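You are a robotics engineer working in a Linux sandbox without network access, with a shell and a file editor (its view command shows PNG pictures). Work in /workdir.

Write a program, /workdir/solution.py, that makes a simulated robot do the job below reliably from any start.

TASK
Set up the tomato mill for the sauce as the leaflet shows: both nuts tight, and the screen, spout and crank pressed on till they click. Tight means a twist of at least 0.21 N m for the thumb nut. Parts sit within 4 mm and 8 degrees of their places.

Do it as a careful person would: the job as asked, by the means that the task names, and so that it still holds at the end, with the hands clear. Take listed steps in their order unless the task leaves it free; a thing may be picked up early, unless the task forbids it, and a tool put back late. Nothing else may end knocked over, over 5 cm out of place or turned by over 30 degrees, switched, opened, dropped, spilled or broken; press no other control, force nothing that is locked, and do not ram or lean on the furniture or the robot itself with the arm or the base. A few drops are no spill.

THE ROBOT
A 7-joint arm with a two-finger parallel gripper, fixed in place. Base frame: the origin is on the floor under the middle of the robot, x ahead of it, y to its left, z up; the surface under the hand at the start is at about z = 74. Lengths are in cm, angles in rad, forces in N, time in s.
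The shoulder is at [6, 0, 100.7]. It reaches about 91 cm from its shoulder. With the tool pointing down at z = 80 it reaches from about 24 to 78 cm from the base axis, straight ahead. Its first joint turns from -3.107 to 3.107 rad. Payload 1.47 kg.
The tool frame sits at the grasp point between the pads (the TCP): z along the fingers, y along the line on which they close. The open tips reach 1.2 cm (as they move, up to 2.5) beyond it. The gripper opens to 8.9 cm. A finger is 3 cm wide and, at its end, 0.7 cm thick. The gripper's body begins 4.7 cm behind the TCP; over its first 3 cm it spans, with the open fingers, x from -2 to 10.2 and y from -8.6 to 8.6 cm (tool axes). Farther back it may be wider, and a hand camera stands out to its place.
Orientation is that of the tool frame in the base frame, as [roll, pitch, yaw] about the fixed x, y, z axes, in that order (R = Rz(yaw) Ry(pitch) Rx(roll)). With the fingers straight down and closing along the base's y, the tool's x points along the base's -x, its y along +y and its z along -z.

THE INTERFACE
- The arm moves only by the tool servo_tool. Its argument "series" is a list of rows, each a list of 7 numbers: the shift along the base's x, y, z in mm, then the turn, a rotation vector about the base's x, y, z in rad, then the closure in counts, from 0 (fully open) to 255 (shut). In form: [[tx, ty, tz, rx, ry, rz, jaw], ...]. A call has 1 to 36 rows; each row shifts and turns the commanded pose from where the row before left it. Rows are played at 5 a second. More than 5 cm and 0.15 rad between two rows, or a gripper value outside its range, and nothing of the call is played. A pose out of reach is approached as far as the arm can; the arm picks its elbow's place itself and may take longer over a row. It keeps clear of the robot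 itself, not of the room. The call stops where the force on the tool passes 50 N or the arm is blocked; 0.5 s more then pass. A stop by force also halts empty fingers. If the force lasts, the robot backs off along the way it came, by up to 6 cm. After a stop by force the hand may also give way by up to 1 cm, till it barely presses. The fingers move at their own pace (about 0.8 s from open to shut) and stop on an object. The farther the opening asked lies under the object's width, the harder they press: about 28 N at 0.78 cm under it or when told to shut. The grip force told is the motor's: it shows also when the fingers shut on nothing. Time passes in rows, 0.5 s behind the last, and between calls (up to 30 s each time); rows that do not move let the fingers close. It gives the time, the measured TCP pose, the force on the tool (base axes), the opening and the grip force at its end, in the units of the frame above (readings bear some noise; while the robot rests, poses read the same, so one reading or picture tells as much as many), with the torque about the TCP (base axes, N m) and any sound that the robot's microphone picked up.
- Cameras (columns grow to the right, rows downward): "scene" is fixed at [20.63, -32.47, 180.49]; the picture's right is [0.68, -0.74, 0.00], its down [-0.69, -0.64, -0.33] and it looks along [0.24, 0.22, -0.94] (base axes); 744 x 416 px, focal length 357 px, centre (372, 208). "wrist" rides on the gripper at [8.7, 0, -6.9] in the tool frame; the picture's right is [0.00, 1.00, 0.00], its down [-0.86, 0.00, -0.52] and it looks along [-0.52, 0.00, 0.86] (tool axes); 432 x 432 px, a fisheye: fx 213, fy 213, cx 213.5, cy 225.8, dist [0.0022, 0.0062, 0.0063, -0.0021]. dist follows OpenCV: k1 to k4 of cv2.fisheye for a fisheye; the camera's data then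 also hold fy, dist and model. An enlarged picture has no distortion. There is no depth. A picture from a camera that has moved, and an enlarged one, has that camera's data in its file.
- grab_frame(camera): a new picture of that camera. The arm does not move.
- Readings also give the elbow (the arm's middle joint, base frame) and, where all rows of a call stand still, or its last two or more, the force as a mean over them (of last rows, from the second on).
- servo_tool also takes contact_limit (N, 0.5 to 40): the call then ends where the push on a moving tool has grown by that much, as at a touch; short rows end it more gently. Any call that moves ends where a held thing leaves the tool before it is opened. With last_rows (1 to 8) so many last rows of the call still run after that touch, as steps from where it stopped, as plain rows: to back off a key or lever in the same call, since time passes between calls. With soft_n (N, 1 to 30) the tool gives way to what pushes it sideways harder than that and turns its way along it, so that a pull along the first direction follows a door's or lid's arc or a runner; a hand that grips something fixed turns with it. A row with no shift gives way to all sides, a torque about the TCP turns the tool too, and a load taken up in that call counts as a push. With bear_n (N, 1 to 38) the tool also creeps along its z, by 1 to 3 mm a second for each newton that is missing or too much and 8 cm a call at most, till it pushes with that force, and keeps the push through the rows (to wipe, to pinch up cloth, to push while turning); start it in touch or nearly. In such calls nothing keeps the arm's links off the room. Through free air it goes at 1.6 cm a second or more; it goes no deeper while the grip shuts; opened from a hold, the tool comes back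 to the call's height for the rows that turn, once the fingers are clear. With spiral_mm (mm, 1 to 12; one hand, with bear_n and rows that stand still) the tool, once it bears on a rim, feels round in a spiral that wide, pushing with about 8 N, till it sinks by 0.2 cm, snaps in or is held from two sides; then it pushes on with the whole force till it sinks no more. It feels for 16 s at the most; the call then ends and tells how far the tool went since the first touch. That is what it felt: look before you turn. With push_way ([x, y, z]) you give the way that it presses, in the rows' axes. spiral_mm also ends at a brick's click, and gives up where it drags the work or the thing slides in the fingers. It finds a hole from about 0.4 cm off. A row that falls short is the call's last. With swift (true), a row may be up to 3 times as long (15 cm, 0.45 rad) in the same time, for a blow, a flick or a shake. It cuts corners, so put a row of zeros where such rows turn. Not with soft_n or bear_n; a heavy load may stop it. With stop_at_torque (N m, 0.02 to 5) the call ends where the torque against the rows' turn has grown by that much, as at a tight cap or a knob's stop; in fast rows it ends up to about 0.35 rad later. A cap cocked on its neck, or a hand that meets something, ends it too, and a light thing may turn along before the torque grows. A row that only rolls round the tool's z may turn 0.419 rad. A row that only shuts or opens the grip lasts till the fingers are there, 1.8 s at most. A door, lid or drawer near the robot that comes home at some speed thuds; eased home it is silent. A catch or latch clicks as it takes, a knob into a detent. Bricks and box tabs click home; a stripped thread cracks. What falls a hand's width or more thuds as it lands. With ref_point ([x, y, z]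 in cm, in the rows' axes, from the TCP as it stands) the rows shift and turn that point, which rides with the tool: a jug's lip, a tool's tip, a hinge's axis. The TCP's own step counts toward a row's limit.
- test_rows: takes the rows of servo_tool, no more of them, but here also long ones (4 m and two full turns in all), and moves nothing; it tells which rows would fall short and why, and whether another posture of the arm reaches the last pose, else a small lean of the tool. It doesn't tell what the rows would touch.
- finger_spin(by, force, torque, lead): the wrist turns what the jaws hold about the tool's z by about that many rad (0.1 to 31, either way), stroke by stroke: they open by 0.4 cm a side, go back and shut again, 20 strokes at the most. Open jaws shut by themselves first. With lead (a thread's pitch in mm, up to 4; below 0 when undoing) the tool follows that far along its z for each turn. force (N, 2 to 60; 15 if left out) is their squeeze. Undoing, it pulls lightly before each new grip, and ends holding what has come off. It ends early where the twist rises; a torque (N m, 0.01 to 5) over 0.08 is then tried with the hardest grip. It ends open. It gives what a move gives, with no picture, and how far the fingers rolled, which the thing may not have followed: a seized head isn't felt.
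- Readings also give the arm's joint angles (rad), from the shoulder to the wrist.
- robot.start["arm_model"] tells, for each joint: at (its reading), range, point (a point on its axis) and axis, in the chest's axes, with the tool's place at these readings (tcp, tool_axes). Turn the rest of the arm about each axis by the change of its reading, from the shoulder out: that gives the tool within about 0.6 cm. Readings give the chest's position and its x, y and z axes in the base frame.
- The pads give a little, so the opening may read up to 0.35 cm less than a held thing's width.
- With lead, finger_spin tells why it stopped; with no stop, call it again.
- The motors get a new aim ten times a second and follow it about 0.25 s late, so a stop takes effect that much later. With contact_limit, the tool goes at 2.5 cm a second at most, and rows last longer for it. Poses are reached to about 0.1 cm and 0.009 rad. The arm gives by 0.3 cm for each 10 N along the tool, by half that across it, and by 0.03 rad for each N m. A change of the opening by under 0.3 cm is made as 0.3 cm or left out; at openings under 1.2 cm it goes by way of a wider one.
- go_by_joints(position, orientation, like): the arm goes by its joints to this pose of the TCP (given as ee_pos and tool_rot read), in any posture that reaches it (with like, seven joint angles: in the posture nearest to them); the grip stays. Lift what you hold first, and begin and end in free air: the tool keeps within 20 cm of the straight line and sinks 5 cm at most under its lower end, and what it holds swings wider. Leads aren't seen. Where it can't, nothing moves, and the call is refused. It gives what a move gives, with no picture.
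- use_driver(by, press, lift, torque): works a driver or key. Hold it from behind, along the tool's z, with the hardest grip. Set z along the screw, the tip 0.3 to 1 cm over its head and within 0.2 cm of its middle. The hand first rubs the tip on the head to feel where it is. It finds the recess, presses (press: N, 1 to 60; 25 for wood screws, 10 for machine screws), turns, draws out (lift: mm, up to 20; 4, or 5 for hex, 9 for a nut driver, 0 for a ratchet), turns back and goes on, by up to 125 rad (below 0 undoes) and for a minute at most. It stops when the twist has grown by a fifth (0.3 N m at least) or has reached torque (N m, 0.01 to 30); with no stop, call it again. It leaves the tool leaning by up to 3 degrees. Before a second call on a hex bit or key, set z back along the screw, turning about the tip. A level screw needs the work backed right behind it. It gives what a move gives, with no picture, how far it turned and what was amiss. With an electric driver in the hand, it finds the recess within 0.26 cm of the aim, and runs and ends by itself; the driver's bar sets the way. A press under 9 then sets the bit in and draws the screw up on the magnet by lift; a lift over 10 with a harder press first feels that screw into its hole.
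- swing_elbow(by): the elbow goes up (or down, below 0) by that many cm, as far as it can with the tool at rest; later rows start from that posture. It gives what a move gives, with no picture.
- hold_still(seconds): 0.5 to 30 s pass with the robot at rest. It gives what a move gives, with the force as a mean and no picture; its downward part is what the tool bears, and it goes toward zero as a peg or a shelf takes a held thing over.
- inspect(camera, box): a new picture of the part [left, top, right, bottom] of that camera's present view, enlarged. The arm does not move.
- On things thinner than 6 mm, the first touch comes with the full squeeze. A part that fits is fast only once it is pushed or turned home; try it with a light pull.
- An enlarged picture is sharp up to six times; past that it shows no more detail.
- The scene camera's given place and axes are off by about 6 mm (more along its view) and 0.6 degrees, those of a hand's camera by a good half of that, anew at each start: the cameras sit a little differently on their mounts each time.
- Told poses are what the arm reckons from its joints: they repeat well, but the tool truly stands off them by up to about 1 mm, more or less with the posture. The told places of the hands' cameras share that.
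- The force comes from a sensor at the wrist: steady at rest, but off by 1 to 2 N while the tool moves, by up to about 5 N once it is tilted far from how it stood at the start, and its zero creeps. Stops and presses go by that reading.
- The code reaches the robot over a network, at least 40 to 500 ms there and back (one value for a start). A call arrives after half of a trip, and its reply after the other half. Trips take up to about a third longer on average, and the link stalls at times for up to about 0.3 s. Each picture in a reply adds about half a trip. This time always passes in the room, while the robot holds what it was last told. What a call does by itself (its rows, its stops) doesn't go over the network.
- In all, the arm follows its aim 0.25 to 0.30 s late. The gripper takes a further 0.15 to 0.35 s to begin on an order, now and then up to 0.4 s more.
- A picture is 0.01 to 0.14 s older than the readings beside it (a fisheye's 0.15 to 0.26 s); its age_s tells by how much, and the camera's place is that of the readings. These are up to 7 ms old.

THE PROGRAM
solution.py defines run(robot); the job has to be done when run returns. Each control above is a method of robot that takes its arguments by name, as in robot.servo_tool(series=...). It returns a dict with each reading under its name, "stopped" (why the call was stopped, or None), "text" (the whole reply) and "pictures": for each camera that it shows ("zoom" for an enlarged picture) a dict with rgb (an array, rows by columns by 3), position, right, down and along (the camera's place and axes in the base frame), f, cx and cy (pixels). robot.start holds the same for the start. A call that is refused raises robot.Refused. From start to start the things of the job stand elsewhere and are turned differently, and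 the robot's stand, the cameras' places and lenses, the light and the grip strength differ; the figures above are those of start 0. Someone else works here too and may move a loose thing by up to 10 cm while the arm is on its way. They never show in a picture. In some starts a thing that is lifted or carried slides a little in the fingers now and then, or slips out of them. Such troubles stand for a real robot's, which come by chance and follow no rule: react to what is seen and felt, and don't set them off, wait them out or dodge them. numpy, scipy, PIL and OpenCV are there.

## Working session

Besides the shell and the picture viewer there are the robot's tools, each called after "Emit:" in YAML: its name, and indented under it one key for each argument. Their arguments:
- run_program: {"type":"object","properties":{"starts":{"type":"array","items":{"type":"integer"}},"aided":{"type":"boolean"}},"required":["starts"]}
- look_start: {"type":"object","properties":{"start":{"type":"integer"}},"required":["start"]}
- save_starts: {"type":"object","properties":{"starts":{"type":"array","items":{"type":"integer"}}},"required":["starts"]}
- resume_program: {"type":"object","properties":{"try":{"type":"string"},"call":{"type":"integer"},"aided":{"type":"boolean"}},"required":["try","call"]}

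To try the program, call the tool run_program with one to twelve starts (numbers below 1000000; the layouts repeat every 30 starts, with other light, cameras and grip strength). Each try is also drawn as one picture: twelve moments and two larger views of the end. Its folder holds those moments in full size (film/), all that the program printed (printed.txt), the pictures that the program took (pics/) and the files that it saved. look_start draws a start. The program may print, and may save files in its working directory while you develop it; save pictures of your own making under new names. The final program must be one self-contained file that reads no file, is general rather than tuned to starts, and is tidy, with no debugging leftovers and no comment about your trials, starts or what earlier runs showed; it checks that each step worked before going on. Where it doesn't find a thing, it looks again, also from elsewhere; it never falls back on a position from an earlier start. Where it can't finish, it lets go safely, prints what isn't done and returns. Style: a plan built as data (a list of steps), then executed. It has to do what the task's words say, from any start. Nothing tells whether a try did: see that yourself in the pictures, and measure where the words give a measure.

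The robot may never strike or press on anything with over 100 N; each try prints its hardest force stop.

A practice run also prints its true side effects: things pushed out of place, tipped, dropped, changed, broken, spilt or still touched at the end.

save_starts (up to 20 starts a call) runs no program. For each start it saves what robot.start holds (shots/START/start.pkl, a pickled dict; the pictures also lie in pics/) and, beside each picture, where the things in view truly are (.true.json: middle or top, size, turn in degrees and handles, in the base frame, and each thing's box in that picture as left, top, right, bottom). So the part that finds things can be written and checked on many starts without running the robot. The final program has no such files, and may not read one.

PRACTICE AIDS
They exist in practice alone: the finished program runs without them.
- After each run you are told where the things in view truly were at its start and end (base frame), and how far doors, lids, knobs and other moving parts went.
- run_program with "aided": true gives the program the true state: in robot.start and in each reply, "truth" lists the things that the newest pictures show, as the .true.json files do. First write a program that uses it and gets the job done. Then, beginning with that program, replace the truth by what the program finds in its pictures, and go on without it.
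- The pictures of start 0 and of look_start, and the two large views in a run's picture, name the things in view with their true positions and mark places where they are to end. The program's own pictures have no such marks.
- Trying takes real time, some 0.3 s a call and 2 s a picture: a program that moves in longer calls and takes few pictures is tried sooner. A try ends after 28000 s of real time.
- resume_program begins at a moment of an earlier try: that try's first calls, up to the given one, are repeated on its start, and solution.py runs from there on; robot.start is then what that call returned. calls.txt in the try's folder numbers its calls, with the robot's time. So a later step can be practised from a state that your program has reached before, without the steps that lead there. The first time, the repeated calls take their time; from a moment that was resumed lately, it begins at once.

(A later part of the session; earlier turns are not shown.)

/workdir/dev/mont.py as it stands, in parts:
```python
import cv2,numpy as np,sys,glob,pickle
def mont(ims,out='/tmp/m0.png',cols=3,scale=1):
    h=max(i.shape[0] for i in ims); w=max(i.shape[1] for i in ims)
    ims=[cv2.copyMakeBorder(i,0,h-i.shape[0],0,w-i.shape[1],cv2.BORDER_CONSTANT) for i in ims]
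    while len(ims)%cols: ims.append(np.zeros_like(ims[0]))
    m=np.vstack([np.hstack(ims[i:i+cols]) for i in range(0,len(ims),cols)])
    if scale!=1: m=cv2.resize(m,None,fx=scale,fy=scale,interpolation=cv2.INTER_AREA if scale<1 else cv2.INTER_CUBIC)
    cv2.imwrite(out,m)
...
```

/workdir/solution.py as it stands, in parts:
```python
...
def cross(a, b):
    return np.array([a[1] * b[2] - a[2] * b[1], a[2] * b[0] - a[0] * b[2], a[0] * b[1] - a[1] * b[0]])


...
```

Emit:
run_program:
  starts: [132,133,134,135,136,137,138,139,140,141,142,143]

```text
start 132: the program ran to its end; ended at 1087 s after 571 calls; force stops 0; side effects: none; picture: runs/069_start132/film.png
truly, at the start (base frame, cm): mill housing middle [22.7, 63.6, 78.3], turned -60.0 degrees; mill worm middle [76.6, 35.2, 79.0], turned 25.0 degrees; spacer bush middle [16.2, 48.5, 77.0], turned -16.0 degrees; hopper middle [69.0, 9.7, 77.7], turned -30.0 degrees; tomato pusher middle [39.8, 29.1, 79.4], turned 97.0 degrees; pulp bowl middle [53.6, 17.5, 76.5], turned -25.0 degrees; skin cup middle [30.1, 27.2, 76.5], turned 20.0 degrees; thumb nut middle [25.5, 43.5, 75.0], turned -80.0 degrees; thumb nut middle [42.0, 22.4, 75.0], turned -155.0 degrees; cone screen middle [68.4, 29.9, 79.1], turned 126.0 degrees; skin spout middle [79.0, 24.4, 79.0], turned 141.0 degrees; mill crank middle [7.6, 49.0, 77.1], turned 87.0 degrees; crank rest middle [10.0, 48.8, 75.2], turned -3.0 degrees
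truly, at the end (base frame, cm): mill housing middle [38.1, 46.4, 87.4], turned 57.0 degrees; mill worm middle [40.7, 45.0, 86.5], turned 58.0 degrees; spacer bush middle [33.0, 49.3, 86.5], turned 27.0 degrees; hopper middle [39.1, 45.9, 94.0], turned 15.0 degrees; tomato pusher middle [39.2, 45.9, 95.1], turned 113.0 degrees; pulp bowl middle [46.6, 41.6, 77.9], turned 5.0 degrees; skin cup middle [55.0, 36.8, 77.9], turned -25.0 degrees; thumb nut middle [36.1, 40.8, 84.7], turned 98.0 degrees; thumb nut middle [41.9, 50.9, 84.7], turned -174.0 degrees; cone screen middle [46.9, 41.4, 86.6], turned 61.0 degrees; skin spout middle [53.1, 37.9, 86.6], turned -120.0 degrees; mill crank middle [28.7, 51.8, 83.1], turned -66.0 degrees; crank rest middle [10.0, 48.8, 75.2], turned -3.0 degrees; leaflet middle [57.0, 70.3, 87.3], turned -33.0 degrees
bowl: the bowl is not where it was
The mill is set up.

start 133: the program ran to its end; ended at 1075 s after 554 calls; force stops 0; side effects: none; picture: runs/069_start133/film.png
truly, at the start (base frame, cm): mill housing middle [57.9, 39.2, 78.3], turned -64.0 degrees; mill worm middle [77.7, -23.7, 79.0], turned -29.0 degrees; spacer bush middle [38.7, 29.2, 77.0], turned -87.0 degrees; hopper middle [55.7, -34.9, 77.7], turned -75.0 degrees; tomato pusher middle [45.2, 13.1, 79.4], turned -169.0 degrees; pulp bowl middle [49.7, -14.5, 76.5], turned -63.0 degrees; skin cup middle [44.1, 1.7, 76.5], turned -60.0 degrees; thumb nut middle [59.7, 23.1, 75.0], turned -100.0 degrees; thumb nut middle [46.6, 24.5, 75.0], turned -162.0 degrees; cone screen middle [68.6, -20.3, 79.1], turned 72.0 degrees; skin spout middle [70.4, -32.1, 79.0], turned 87.0 degrees; mill crank middle [36.5, 37.5, 77.1], turned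 15.0 degrees
truly, at the end (base frame, cm): mill housing middle [59.7, 13.0, 87.4], turned 22.0 degrees; mill worm middle [60.5, 10.2, 86.5], turned 12.0 degrees; spacer bush middle [58.1, 18.7, 86.5], turned -143.0 degrees; hopper middle [60.1, 11.9, 94.0], turned -30.0 degrees; tomato pusher middle [60.1, 12.0, 95.1], turned 161.0 degrees; pulp bowl middle [62.3, 3.5, 77.9], turned -33.0 degrees; skin cup middle [64.8, -5.7, 77.9], turned -104.0 degrees; thumb nut middle [54.4, 10.4, 84.7], turned 64.0 degrees; thumb nut middle [65.6, 13.4, 84.7], turned 178.0 degrees; cone screen middle [62.4, 3.3, 86.6], turned 16.0 degrees; skin spout middle [64.2, -3.6, 86.6], turned -165.0 degrees; mill crank middle [56.8, 23.6, 83.1], turned -128.0 degrees; crank rest middle [37.0, 35.2, 75.2], turned -75.0 degrees; leaflet middle [90.7, 12.8, 87.3], turned -81.0 degrees
The mill is set up.

start 134: the program ran to its end; ended at 1174 s after 568 calls; force stops 0; side effects: none; picture: runs/069_start134/film.png
truly, at the start (base frame, cm): mill housing middle [27.7, 61.6, 78.3], turned 1.0 degrees; mill worm middle [76.9, 33.6, 79.0], turned 17.0 degrees; spacer bush middle [15.6, 51.7, 77.0], turned -29.0 degrees; hopper middle [69.0, 9.7, 77.7], turned -30.0 degrees; tomato pusher middle [34.8, 30.2, 79.4], turned 7.0 degrees; pulp bowl middle [54.0, 17.7, 76.5], turned -30.0 degrees; skin cup middle [42.7, 29.6, 76.5], turned 157.0 degrees; thumb nut middle [24.9, 48.5, 75.0], turned -35.0 degrees; thumb nut middle [30.0, 47.0, 75.0], turned -92.0 degrees; cone screen middle [68.1, 29.4, 79.1], turned 118.0 degrees; skin spout middle [77.9, 22.5, 79.0], turned 133.0 degrees; mill crank middle [7.4, 54.2, 77.1], turned 73.0 degrees
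truly, at the end (base frame, cm): mill housing middle [38.1, 46.4, 87.4], turned 53.0 degrees; mill worm middle [40.8, 44.9, 86.5], turned 58.0 degrees; spacer bush middle [33.0, 49.3, 86.5], turned -93.0 degrees; hopper middle [39.1, 45.8, 94.0], turned 15.0 degrees; tomato pusher middle [39.1, 45.9, 95.1], turned 37.0 degrees; pulp bowl middle [46.6, 41.6, 77.9], turned 2.0 degrees; skin cup middle [54.9, 36.8, 77.9], turned 113.0 degrees; thumb nut middle [41.9, 50.9, 84.7], turned -29.0 degrees; thumb nut middle [36.1, 40.8, 84.7], turned -4.0 degrees; cone screen middle [46.9, 41.5, 86.6], turned -120.0 degrees; skin spout middle [53.1, 38.0, 86.6], turned -120.0 degrees; mill crank middle [28.7, 51.7, 83.1], turned -18.0 degrees; crank rest middle [9.7, 53.4, 75.2], turned -17.0 degrees
The mill is set up.

start 135: the program ran to its end; ended at 1259 s after 547 calls; force stops 0; side effects: none; picture: runs/069_start135/film.png
truly, at the start (base frame, cm): mill housing middle [11.8, 55.4, 78.3], turned -3.0 degrees; mill worm middle [71.1, 33.0, 79.0], turned 19.0 degrees; spacer bush middle [3.5, 44.9, 77.0], turned -62.0 degrees; hopper middle [62.9, 9.0, 77.7], turned -27.0 degrees; tomato pusher middle [22.3, 28.2, 79.4], turned 49.0 degrees; pulp bowl middle [44.6, 18.5, 76.5], turned -76.0 degrees; skin cup middle [32.7, 31.0, 76.5], turned 71.0 degrees; thumb nut middle [21.1, 36.6, 75.0], turned -147.0 degrees; thumb nut middle [14.9, 35.8, 75.0], turned 21.0 degrees; cone screen middle [62.4, 28.5, 79.1], turned 120.0 degrees; skin spout middle [72.3, 21.9, 79.0], turned 135.0 degrees; mill crank middle [-2.1, 51.5, 77.1], turned 40.0 degrees; crank rest middle [-0.6, 49.7, 75.2], turned -50.0 degrees
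truly, at the end (base frame, cm): mill housing middle [33.1, 46.4, 87.4], turned 45.0 degrees; mill worm middle [35.6, 45.0, 86.5], turned -117.0 degrees; spacer bush middle [28.0, 49.3, 86.5], turned -46.0 degrees; hopper middle [34.1, 45.8, 94.0], turned 18.0 degrees; tomato pusher middle [34.1, 45.9, 95.1], turned 49.0 degrees; pulp bowl middle [41.6, 41.6, 77.9], turned -61.0 degrees; skin cup middle [49.9, 36.8, 77.9], turned 26.0 degrees; thumb nut middle [36.9, 50.9, 84.7], turned -175.0 degrees; thumb nut middle [31.1, 40.8, 84.7], turned -177.0 degrees; cone screen middle [41.9, 41.4, 86.6], turned 63.0 degrees; skin spout middle [48.1, 37.9, 86.6], turned -121.0 degrees; mill crank middle [23.6, 51.8, 83.1], turned -44.0 degrees; crank rest middle [-0.5, 49.7, 75.2], turned -49.0 degrees
The mill is set up.

start 136: the program ran to its end; ended at 1133 s after 544 calls; force stops 0; side effects: none; picture: runs/069_start136/film.png
truly, at the start (base frame, cm): mill housing middle [51.3, 28.9, 78.3], turned -72.0 degrees; mill worm middle [70.4, -31.3, 79.0], turned -19.0 degrees; spacer bush middle [31.8, 26.6, 77.0], turned -92.0 degrees; hopper middle [47.1, -43.7, 77.7], turned 48.0 degrees; tomato pusher middle [59.4, 19.5, 79.4], turned -138.0 degrees; pulp bowl middle [43.1, -20.6, 76.5], turned -179.0 degrees; skin cup middle [42.7, -4.5, 76.5], turned -50.0 degrees; thumb nut middle [37.7, 11.0, 75.0], turned -76.0 degrees; thumb nut middle [35.7, -11.3, 75.0], turned 116.0 degrees; cone screen middle [60.8, -29.5, 79.1], turned 82.0 degrees; skin spout middle [64.6, -40.9, 79.0], turned 97.0 degrees; mill crank middle [30.3, 35.1, 77.1], turned 10.0 degrees
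truly, at the end (base frame, cm): mill housing middle [52.7, 5.9, 87.4], turned 12.0 degrees; mill worm middle [53.4, 3.0, 86.5], turned 13.0 degrees; spacer bush middle [51.1, 11.5, 86.5], turned -97.0 degrees; hopper middle [53.0, 4.7, 94.0], turned 110.0 degrees; tomato pusher middle [53.0, 4.7, 95.1], turned -152.0 degrees; pulp bowl middle [55.3, -3.5, 77.9], turned -163.0 degrees; skin cup middle [57.8, -12.8, 77.9], turned -95.0 degrees; thumb nut middle [47.3, 3.3, 84.7], turned 102.0 degrees; thumb nut middle [58.5, 6.4, 84.7], turned 128.0 degrees; cone screen middle [55.3, -3.9, 86.6], turned 15.0 degrees; skin spout middle [57.2, -10.7, 86.6], turned -165.0 degrees; mill crank middle [49.9, 16.3, 83.1], turned -144.0 degrees; crank rest middle [30.7, 32.7, 75.2], turned -79.0 degrees
The mill is set up.

start 137: the program ran to its end; ended at 1114 s after 572 calls; force stops 0; side effects: none; picture: runs/069_start137/film.png
truly, at the start (base frame, cm): mill housing middle [14.7, 68.5, 78.3], turned -57.0 degrees; mill worm middle [71.8, 43.8, 79.0], turned 35.0 degrees; spacer bush middle [12.9, 52.6, 77.0], turned -12.0 degrees; hopper middle [61.8, 15.0, 77.7], turned -27.0 degrees; tomato pusher middle [27.6, 37.9, 79.4], turned -69.0 degrees; pulp bowl middle [44.6, 24.9, 76.5], turned 55.0 degrees; skin cup middle [28.1, 28.9, 76.5], turned -10.0 degrees; thumb nut middle [20.3, 38.3, 75.0], turned -61.0 degrees; thumb nut middle [34.3, 36.6, 75.0], turned 71.0 degrees; cone screen middle [64.7, 37.1, 79.1], turned 136.0 degrees; skin spout middle [76.2, 33.6, 79.0], turned 152.0 degrees; mill crank middle [4.3, 52.5, 77.1], turned 91.0 degrees; drying rack middle [71.0, 39.4, 76.3], turned -17.0 degrees
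truly, at the end (base frame, cm): mill housing middle [33.1, 51.4, 87.4], turned 58.0 degrees; spacer bush middle [27.9, 54.3, 86.5], turned 32.0 degrees; hopper middle [34.1, 50.8, 94.0], turned -5.0 degrees; tomato pusher middle [34.2, 50.8, 95.1], turned -108.0 degrees; pulp bowl middle [41.6, 46.5, 77.9], turned 70.0 degrees; skin cup middle [50.0, 41.7, 77.9], turned -52.0 degrees; thumb nut middle [36.9, 55.9, 84.7], turned -63.0 degrees; thumb nut middle [31.1, 45.8, 84.7], turned -126.0 degrees; cone screen middle [41.9, 46.4, 86.6], turned -120.0 degrees; skin spout middle [48.1, 42.9, 86.6], turned -119.0 degrees; mill crank middle [23.7, 56.7, 83.1], turned -43.0 degrees; crank rest middle [6.7, 52.5, 75.2], turned 1.0 degrees; leaflet middle [52.8, 74.7, 87.3], turned -27.0 degrees
The mill is set up.

start 138: the program ran to its end; ended at 1555 s after 763 calls; force stops 0; side effects: none; picture: runs/069_start138/film.png
truly, at the start (base frame, cm): mill housing middle [47.3, 52.4, 78.3], turned -37.0 degrees; mill worm middle [77.4, 2.0, 79.0], turned -10.0 degrees; spacer bush middle [36.5, 58.8, 77.0], turned -57.0 degrees; hopper middle [48.4, -11.7, 77.7], turned -67.0 degrees; tomato pusher middle [39.1, 23.7, 79.4], turned 110.0 degrees; pulp bowl middle [42.2, 6.4, 76.5], turned -68.0 degrees; skin cup middle [35.6, 33.2, 76.5], turned -126.0 degrees; thumb nut middle [34.5, 19.5, 75.0], turned 155.0 degrees; thumb nut middle [53.6, 45.2, 75.0], turned -169.0 degrees; cone screen middle [67.6, 2.3, 79.1], turned 91.0 degrees; skin spout middle [73.2, -8.4, 79.0], turned 106.0 degrees; mill crank middle [30.4, 64.9, 77.1], turned 45.0 degrees
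truly, at the end (base frame, cm): mill housing middle [52.6, 34.2, 87.4], turned 22.0 degrees; mill worm middle [53.4, 31.3, 86.5], turned 13.0 degrees; spacer bush middle [51.0, 40.0, 86.5], turned -140.0 degrees; hopper middle [52.9, 33.2, 94.0], turned -22.0 degrees; tomato pusher middle [52.9, 33.3, 95.1], turned 141.0 degrees; pulp bowl middle [55.3, 24.8, 77.9], turned -52.0 degrees; skin cup middle [57.8, 15.5, 77.9], turned -99.0 degrees; thumb nut middle [58.5, 34.7, 84.7], turned -179.0 degrees; thumb nut middle [47.3, 31.6, 84.7], turned -81.0 degrees; cone screen middle [55.3, 24.5, 86.6], turned 16.0 degrees; skin spout middle [57.2, 17.7, 86.6], turned 17.0 degrees; mill crank middle [49.7, 44.7, 83.1], turned -146.0 degrees; crank rest middle [32.1, 63.2, 75.2], turned -45.0 degrees
crank: the crank did not go home
crank: the crank has slipped out of the fingers
The mill is set up.

start 139: the program ran to its end; ended at 1186 s after 564 calls; force stops 0; side effects: none; picture: runs/069_start139/film.png
truly, at the start (base frame, cm): mill housing middle [20.9, 64.7, 78.3], turned -55.0 degrees; mill worm middle [70.7, 37.4, 79.0], turned 23.0 degrees; spacer bush middle [5.4, 51.7, 77.0], turned -38.0 degrees; hopper middle [64.4, 14.6, 77.7], turned -19.0 degrees; tomato pusher middle [29.3, 28.9, 79.4], turned 80.0 degrees; pulp bowl middle [49.3, 24.1, 76.5], turned -9.0 degrees; skin cup middle [38.1, 33.0, 76.5], turned 4.0 degrees; thumb nut middle [22.8, 41.9, 75.0], turned -140.0 degrees; thumb nut middle [16.9, 40.9, 75.0], turned -43.0 degrees; cone screen middle [62.3, 32.4, 79.1], turned 124.0 degrees; skin spout middle [72.7, 26.4, 79.0], turned 139.0 degrees; mill crank middle [-2.3, 55.5, 77.1], turned 64.0 degrees
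truly, at the end (base frame, cm): mill housing middle [33.1, 51.4, 87.4], turned 60.0 degrees; mill worm middle [35.7, 50.0, 86.5], turned 58.0 degrees; spacer bush middle [28.0, 54.4, 86.5], turned -16.0 degrees; hopper middle [34.1, 51.0, 94.0], turned 11.0 degrees; tomato pusher middle [34.0, 51.1, 95.1], turned 95.0 degrees; pulp bowl middle [41.6, 46.6, 77.9], turned 7.0 degrees; skin cup middle [50.0, 41.8, 77.9], turned -41.0 degrees; thumb nut middle [36.9, 55.9, 84.7], turned -172.0 degrees; thumb nut middle [31.1, 45.8, 84.7], turned 91.0 degrees; cone screen middle [41.9, 46.4, 86.6], turned 64.0 degrees; skin spout middle [48.1, 42.9, 86.6], turned -120.0 degrees; mill crank middle [23.6, 56.8, 83.1], turned -2.0 degrees; crank rest middle [-0.2, 54.4, 75.2], turned -26.0 degrees
The mill is set up.

start 140: the program ran to its end; ended at 1107 s after 568 calls; force stops 0; side effects: none; picture: runs/069_start140/film.png
truly, at the start (base frame, cm): mill housing middle [23.0, 67.9, 78.3], turned -9.0 degrees; mill worm middle [75.9, 39.8, 79.0], turned 29.0 degrees; spacer bush middle [8.6, 47.2, 77.0], turned -76.0 degrees; hopper middle [70.1, 16.4, 77.7], turned 1.0 degrees; tomato pusher middle [34.5, 38.1, 79.4], turned 22.0 degrees; pulp bowl middle [53.3, 24.1, 76.5], turned -40.0 degrees; skin cup middle [42.8, 36.0, 76.5], turned -99.0 degrees; thumb nut middle [28.7, 30.8, 75.0], turned 110.0 degrees; thumb nut middle [33.1, 70.0, 75.0], turned 173.0 degrees; cone screen middle [68.2, 33.9, 79.1], turned 130.0 degrees; skin spout middle [79.2, 29.2, 79.0], turned 145.0 degrees; mill crank middle [4.8, 55.0, 77.1], turned 27.0 degrees; crank rest middle [5.8, 52.8, 75.2], turned -63.0 degrees
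truly, at the end (base frame, cm): mill housing middle [38.1, 51.4, 87.4], turned 69.0 degrees; mill worm middle [40.6, 50.0, 86.5], turned 58.0 degrees; spacer bush middle [33.0, 54.3, 86.5], turned 21.0 degrees; hopper middle [39.1, 50.9, 94.0], turned 30.0 degrees; tomato pusher middle [39.1, 51.0, 95.1], turned 82.0 degrees; pulp bowl middle [46.6, 46.6, 77.9], turned -22.0 degrees; skin cup middle [55.0, 41.8, 77.9], turned -146.0 degrees; thumb nut middle [41.9, 55.9, 84.7], turned 91.0 degrees; thumb nut middle [36.1, 45.8, 84.7], turned 174.0 degrees; cone screen middle [46.9, 46.5, 86.6], turned 61.0 degrees; skin spout middle [53.1, 43.0, 86.6], turned -120.0 degrees; mill crank middle [28.6, 56.8, 83.1], turned -75.0 degrees; crank rest middle [5.8, 52.8, 75.2], turned -63.0 degrees
cup: the cup has slipped out of the fingers
The mill is set up.

start 141: the program ran to its end; ended at 1909 s after 772 calls; force stops 0; side effects: none; picture: runs/069_start141/film.png
truly, at the start (base frame, cm): mill housing middle [59.1, 39.0, 78.3], turned -65.0 degrees; mill worm middle [77.8, -22.6, 79.0], turned -24.0 degrees; spacer bush middle [38.5, 29.6, 77.0], turned -84.0 degrees; hopper middle [55.1, -35.8, 77.7], turned -67.0 degrees; tomato pusher middle [41.0, 13.9, 79.4], turned 19.0 degrees; pulp bowl middle [48.4, -18.4, 76.5], turned -52.0 degrees; skin cup middle [49.2, 4.4, 76.5], turned 100.0 degrees; thumb nut middle [41.6, 22.1, 75.0], turned 140.0 degrees; thumb nut middle [54.4, -9.1, 75.0], turned 22.0 degrees; cone screen middle [68.4, -20.0, 79.1], turned 77.0 degrees; skin spout middle [71.2, -31.6, 79.0], turned 92.0 degrees; mill crank middle [35.9, 37.8, 77.1], turned 18.0 degrees; crank rest middle [36.6, 35.5, 75.2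], turned -72.0 degrees
truly, at the end (base frame, cm): mill housing middle [59.8, 12.9, 87.4], turned 4.0 degrees; spacer bush middle [58.2, 18.7, 86.5], turned -3.0 degrees; hopper middle [60.1, 11.8, 94.0], turned -29.0 degrees; tomato pusher middle [60.2, 11.9, 95.1], turned 4.0 degrees; pulp bowl middle [62.3, 3.6, 77.9], turned -21.0 degrees; skin cup middle [64.9, -5.6, 77.9], turned -59.0 degrees; thumb nut middle [54.4, 10.4, 84.7], turned -54.0 degrees; thumb nut middle [65.6, 13.4, 84.7], turned 45.0 degrees; cone screen middle [62.4, 3.2, 86.6], turned 15.0 degrees; skin spout middle [64.3, -3.7, 86.6], turned -165.0 degrees; mill crank middle [56.9, 23.4, 83.1], turned -15.0 degrees; crank rest middle [36.6, 35.5, 75.2], turned -71.0 degrees; leaflet middle [90.7, 15.6, 87.3], turned -77.0 degrees
cup: the cup has slipped out of the fingers
cup: the hand met something on its way to the cup
cup: the hand met something on its way to the cup
cup: the cup is not where it was
hopper: the arm was stopped on its way: the held thing left the tool; the commanded pose is now the measured one
The mill is set up.

start 142: the program ran to its end; ended at 1072 s after 549 calls; force stops 0; side effects: none; picture: runs/069_start142/film.png
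truly, at the start (base frame, cm): mill housing middle [55.0, 33.1, 78.3], turned -55.0 degrees; mill worm middle [69.3, -23.5, 79.0], turned -22.0 degrees; spacer bush middle [28.7, 31.1, 77.0], turned -106.0 degrees; hopper middle [47.6, -34.9, 77.7], turned -78.0 degrees; tomato pusher middle [42.7, 8.6, 79.4], turned -94.0 degrees; pulp bowl middle [43.5, -15.3, 76.5], turned 137.0 degrees; skin cup middle [37.0, -3.7, 76.5], turned -151.0 degrees; thumb nut middle [38.8, 14.2, 75.0], turned 98.0 degrees; thumb nut middle [41.7, 19.0, 75.0], turned -76.0 degrees; cone screen middle [59.9, -21.1, 79.1], turned 79.0 degrees; skin spout middle [63.0, -32.7, 79.0], turned 94.0 degrees; mill crank middle [29.3, 39.7, 77.1], turned -3.0 degrees; cooking grate middle [56.0, -54.1, 75.3], turned -65.0 degrees; drying rack middle [65.1, -25.2, 76.3], turned -75.0 degrees
truly, at the end (base frame, cm): mill housing middle [52.7, 13.0, 87.4], turned -8.0 degrees; mill worm middle [53.5, 10.1, 86.5], turned 13.0 degrees; spacer bush middle [51.1, 18.6, 86.5], turned -145.0 degrees; hopper middle [53.1, 11.9, 94.0], turned -32.0 degrees; tomato pusher middle [53.1, 11.9, 95.1], turned 71.0 degrees; pulp bowl middle [55.3, 3.5, 77.9], turned 168.0 degrees; skin cup middle [57.8, -5.8, 77.9], turned 180.0 degrees; thumb nut middle [58.5, 13.4, 84.7], turned 13.0 degrees; thumb nut middle [47.3, 10.4, 84.7], turned 90.0 degrees; cone screen middle [55.4, 3.2, 86.6], turned 16.0 degrees; skin spout middle [57.3, -3.6, 86.6], turned -165.0 degrees; mill crank middle [49.8, 23.4, 83.1], turned -84.0 degrees; crank rest middle [29.1, 37.3, 75.2], turned -93.0 degrees
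The mill is set up.

start 143: the program ran to its end; ended at 1116 s after 553 calls; force stops 0; side effects: none; picture: runs/069_start143/film.png
truly, at the start (base frame, cm): mill housing middle [31.2, 62.0, 78.3], turned 7.0 degrees; mill worm middle [80.9, 28.5, 79.0], turned 22.0 degrees; spacer bush middle [18.7, 44.5, 77.0], turned -5.0 degrees; hopper middle [73.6, 3.9, 77.7], turned -27.0 degrees; tomato pusher middle [35.8, 24.9, 79.4], turned 170.0 degrees; pulp bowl middle [55.6, 12.8, 76.5], turned -110.0 degrees; skin cup middle [46.7, 23.6, 76.5], turned 161.0 degrees; thumb nut middle [37.4, 19.1, 75.0], turned 109.0 degrees; thumb nut middle [31.3, 40.1, 75.0], turned 149.0 degrees; cone screen middle [72.6, 23.6, 79.1], turned 123.0 degrees; skin spout middle [82.9, 17.6, 79.0], turned 138.0 degrees; mill crank middle [10.2, 43.4, 77.1], turned 97.0 degrees
truly, at the end (base frame, cm): mill housing middle [43.0, 41.4, 87.4], turned 121.0 degrees; spacer bush middle [37.9, 44.3, 86.5], turned 37.0 degrees; hopper middle [44.0, 40.8, 94.0], turned 17.0 degrees; tomato pusher middle [44.1, 40.8, 95.1], turned -175.0 degrees; pulp bowl middle [51.6, 36.5, 77.9], turned -95.0 degrees; skin cup middle [60.0, 31.8, 77.9], turned 131.0 degrees; thumb nut middle [46.9, 45.9, 84.7], turned 91.0 degrees; thumb nut middle [41.1, 35.8, 84.7], turned -33.0 degrees; cone screen middle [51.8, 36.3, 86.6], turned 61.0 degrees; skin spout middle [58.0, 32.8, 86.6], turned -120.0 degrees; mill crank middle [33.6, 46.8, 83.1], turned -23.0 degrees; crank rest middle [12.6, 43.7, 75.2], turned 7.0 degrees
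The mill is set up.
```

```bash
cd /workdir/dev; cat > /tmp/meas.py <<'E'
import numpy as np
np.set_printoptions(precision=2, suppress=True, linewidth=200)
names='housing worm bush hopper pusher bowl cup nutA nutB screen spout crank'.split()
D={
132:"38.1 46.4 87.4;40.7 45.0 86.5;33.0 49.3 86.5;39.1 45.9 94.0;39.2 45.9 95.1;46.6 41.6 77.9;55.0 36.8 77.9;36.1 40.8 84.7;41.9 50.9 84.7;46.9 41.4 86.6;53.1 37.9 86.6;28.7 51.8 83.1",
133:"59.7 13.0 87.4;60.5 10.2 86.5;58.1 18.7 86.5;60.1 11.9 94.0;60.1 12.0 95.1;62.3 3.5 77.9;64.8 -5.7 77.9;54.4 10.4 84.7;65.6 13.4 84.7;62.4 3.3 86.6;64.2 -3.6 86.6;56.8 23.6 83.1",
134:"38.1 46.4 87.4;40.8 44.9 86.5;33.0 49.3 86.5;39.1 45.8 94.0;39.1 45.9 95.1;46.6 41.6 77.9;54.9 36.8 77.9;36.1 40.8 84.7;41.9 50.9 84.7;46.9 41.5 86.6;53.1 38.0 86.6;28.7 51.7 83.1",
135:"33.1 46.4 87.4;35.6 45.0 86.5;28.0 49.3 86.5;34.1 45.8 94.0;34.1 45.9 95.1;41.6 41.6 77.9;49.9 36.8 77.9;31.1 40.8 84.7;36.9 50.9 84.7;41.9 41.4 86.6;48.1 37.9 86.6;23.6 51.8 83.1",
136:"52.7 5.9 87.4;53.4 3.0 86.5;51.1 11.5 86.5;53.0 4.7 94.0;53.0 4.7 95.1;55.3 -3.5 77.9;57.8 -12.8 77.9;47.3 3.3 84.7;58.5 6.4 84.7;55.3 -3.9 86.6;57.2 -10.7 86.6;49.9 16.3 83.1",
137:"33.1 51.4 87.4;nan nan nan;27.9 54.3 86.5;34.1 50.8 94.0;34.2 50.8 95.1;41.6 46.5 77.9;50.0 41.7 77.9;31.1 45.8 84.7;36.9 55.9 84.7;41.9 46.4 86.6;48.1 42.9 86.6;23.7 56.7 83.1",
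138:"52.6 34.2 87.4;53.4 31.3 86.5;51.0 40.0 86.5;52.9 33.2 94.0;52.9 33.3 95.1;55.3 24.8 77.9;57.8 15.5 77.9;47.3 31.6 84.7;58.5 34.7 84.7;55.3 24.5 86.6;57.2 17.7 86.6;49.7 44.7 83.1",
139:"33.1 51.4 87.4;35.7 50.0 86.5;28.0 54.4 86.5;34.1 51.0 94.0;34.0 51.1 95.1;41.6 46.6 77.9;50.0 41.8 77.9;31.1 45.8 84.7;36.9 55.9 84.7;41.9 46.4 86.6;48.1 42.9 86.6;23.6 56.8 83.1",
140:"38.1 51.4 87.4;40.6 50.0 86.5;33.0 54.3 86.5;39.1 50.9 94.0;39.1 51.0 95.1;46.6 46.6 77.9;55.0 41.8 77.9;36.1 45.8 84.7;41.9 55.9 84.7;46.9 46.5 86.6;53.1 43.0 86.6;28.6 56.8 83.1",
141:"59.8 12.9 87.4;nan nan nan;58.2 18.7 86.5;60.1 11.8 94.0;60.2 11.9 95.1;62.3 3.6 77.9;64.9 -5.6 77.9;54.4 10.4 84.7;65.6 13.4 84.7;62.4 3.2 86.6;64.3 -3.7 86.6;56.9 23.4 83.1",
142:"52.7 13.0 87.4;53.5 10.1 86.5;51.1 18.6 86.5;53.1 11.9 94.0;53.1 11.9 95.1;55.3 3.5 77.9;57.8 -5.8 77.9;47.3 10.4 84.7;58.5 13.4 84.7;55.4 3.2 86.6;57.3 -3.6 86.6;49.8 23.4 83.1",
143:"43.0 41.4 87.4;nan nan nan;37.9 44.3 86.5;44.0 40.8 94.0;44.1 40.8 95.1;51.6 36.5 77.9;60.0 31.8 77.9;41.1 35.8 84.7;46.9 45.9 84.7;51.8 36.3 86.6;58.0 32.8 86.6;33.6 46.8 83.1"}
A=[]
for s,t in D.items():
    P=np.array([[float(v) for v in p.split()] for p in t.split(';')])
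    o=(P[7]+P[8])/2; y=P[8]-P[7]; y/=np.linalg.norm(y); x=np.cross(y,[0,0,1])
    A.append((P-[o[0],o[1],74])@np.array([x,y,[0,0,1]]).T)
A=np.array(A); M=np.nanmedian(A,0)
for i,n in enumerate(names): print(f'{n:8}', M[i], 'largest deviation', np.nanmax(np.linalg.norm(A[:,i]-M[i],axis=1)).round(2))
E
python3 /tmp/meas.py; python3 - <<'E'
import cv2, numpy as np
ims=[]
for s in range(132,144):
    im=cv2.imread(f'/workdir/runs/069_start{s}/film.png'); h=im.shape[0]
    c=cv2.resize(im[600:1000], None, fx=0.5, fy=0.5, interpolation=cv2.INTER_AREA); cv2.putText(c,str(s),(4,20),0,.7,(0,255,255),2); ims.append(c)
cv2.imwrite('/tmp/m0.png', np.vstack([np.hstack(ims[i:i+2]) for i in range(0,12,2)]))
E
cmp /workdir/solution.py /workdir/runs/069_start143/solution.py && echo same
```

```text
housing  [-1.05  0.03 13.4 ] largest deviation 0.1
worm     [ 1.9   0.06 12.5 ] largest deviation 0.14
bush     [-6.95  0.   12.5 ] largest deviation 0.15
hopper   [ 0.06  0.06 20.  ] largest deviation 0.13
pusher   [ 0.06  0.11 21.1 ] largest deviation 0.21
bowl     [8.71 0.09 3.9 ] largest deviation 0.1
cup      [18.34  0.1   3.9 ] largest deviation 0.2
nutA     [-0.   -5.82 10.7 ] largest deviation 0.03
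nutB     [-0.    5.82 10.7 ] largest deviation 0.03
screen   [ 9.04  0.08 12.6 ] largest deviation 0.14
spout    [16.14  0.13 12.6 ] largest deviation 0.15
crank    [-11.95  -0.02   9.1 ] largest deviation 0.21
same
```

View /tmp/m0.png

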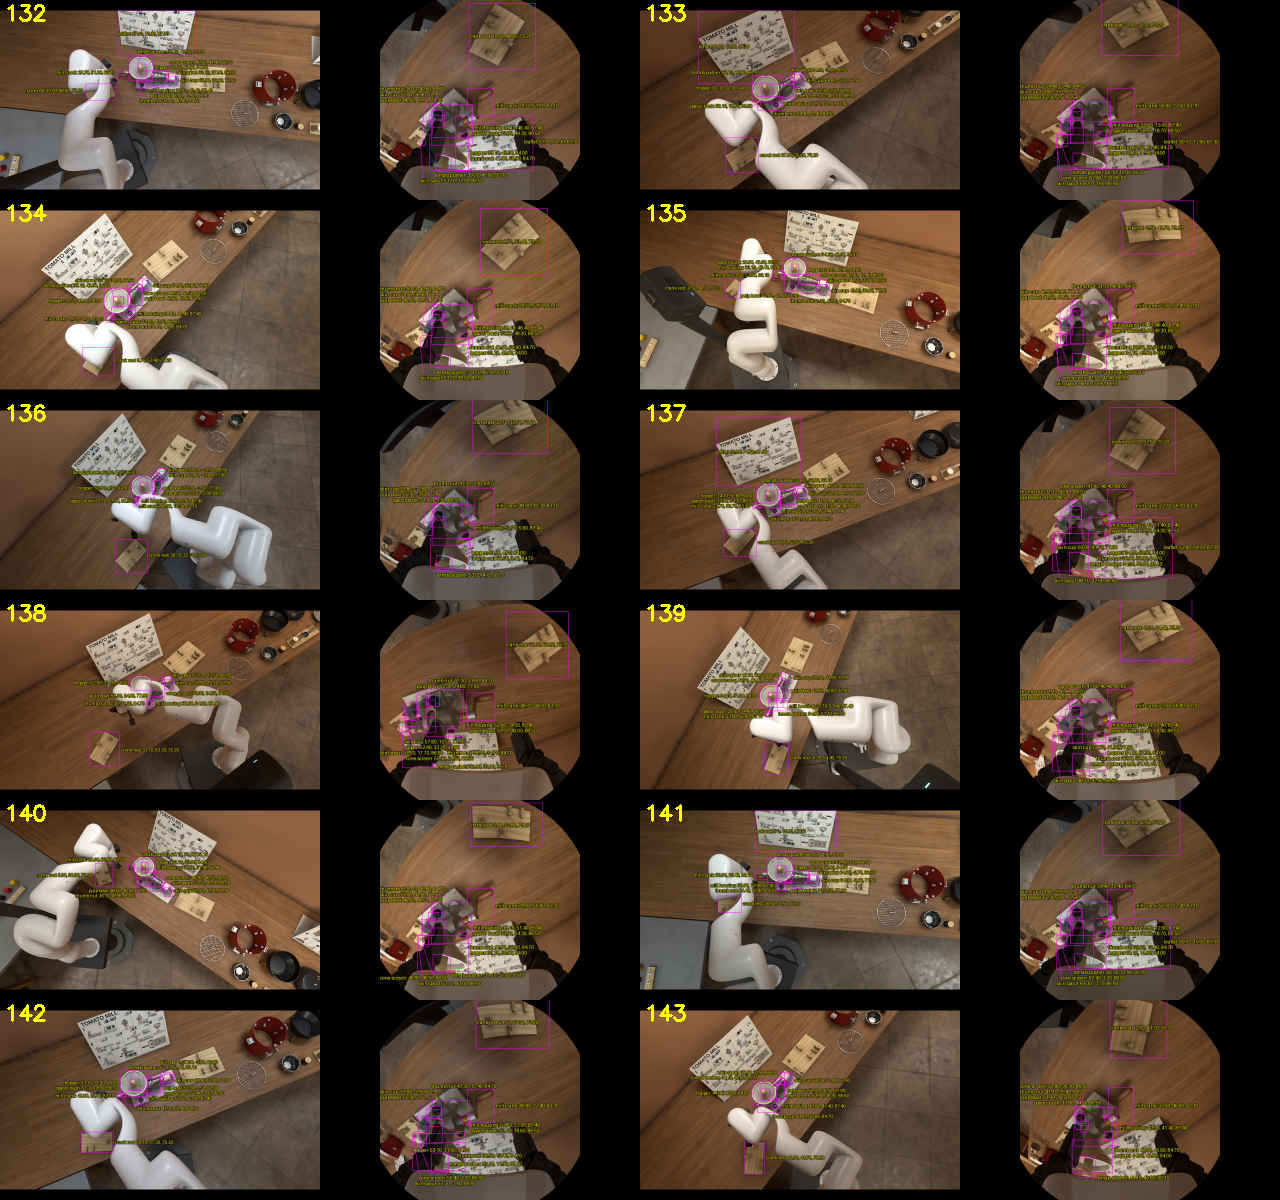

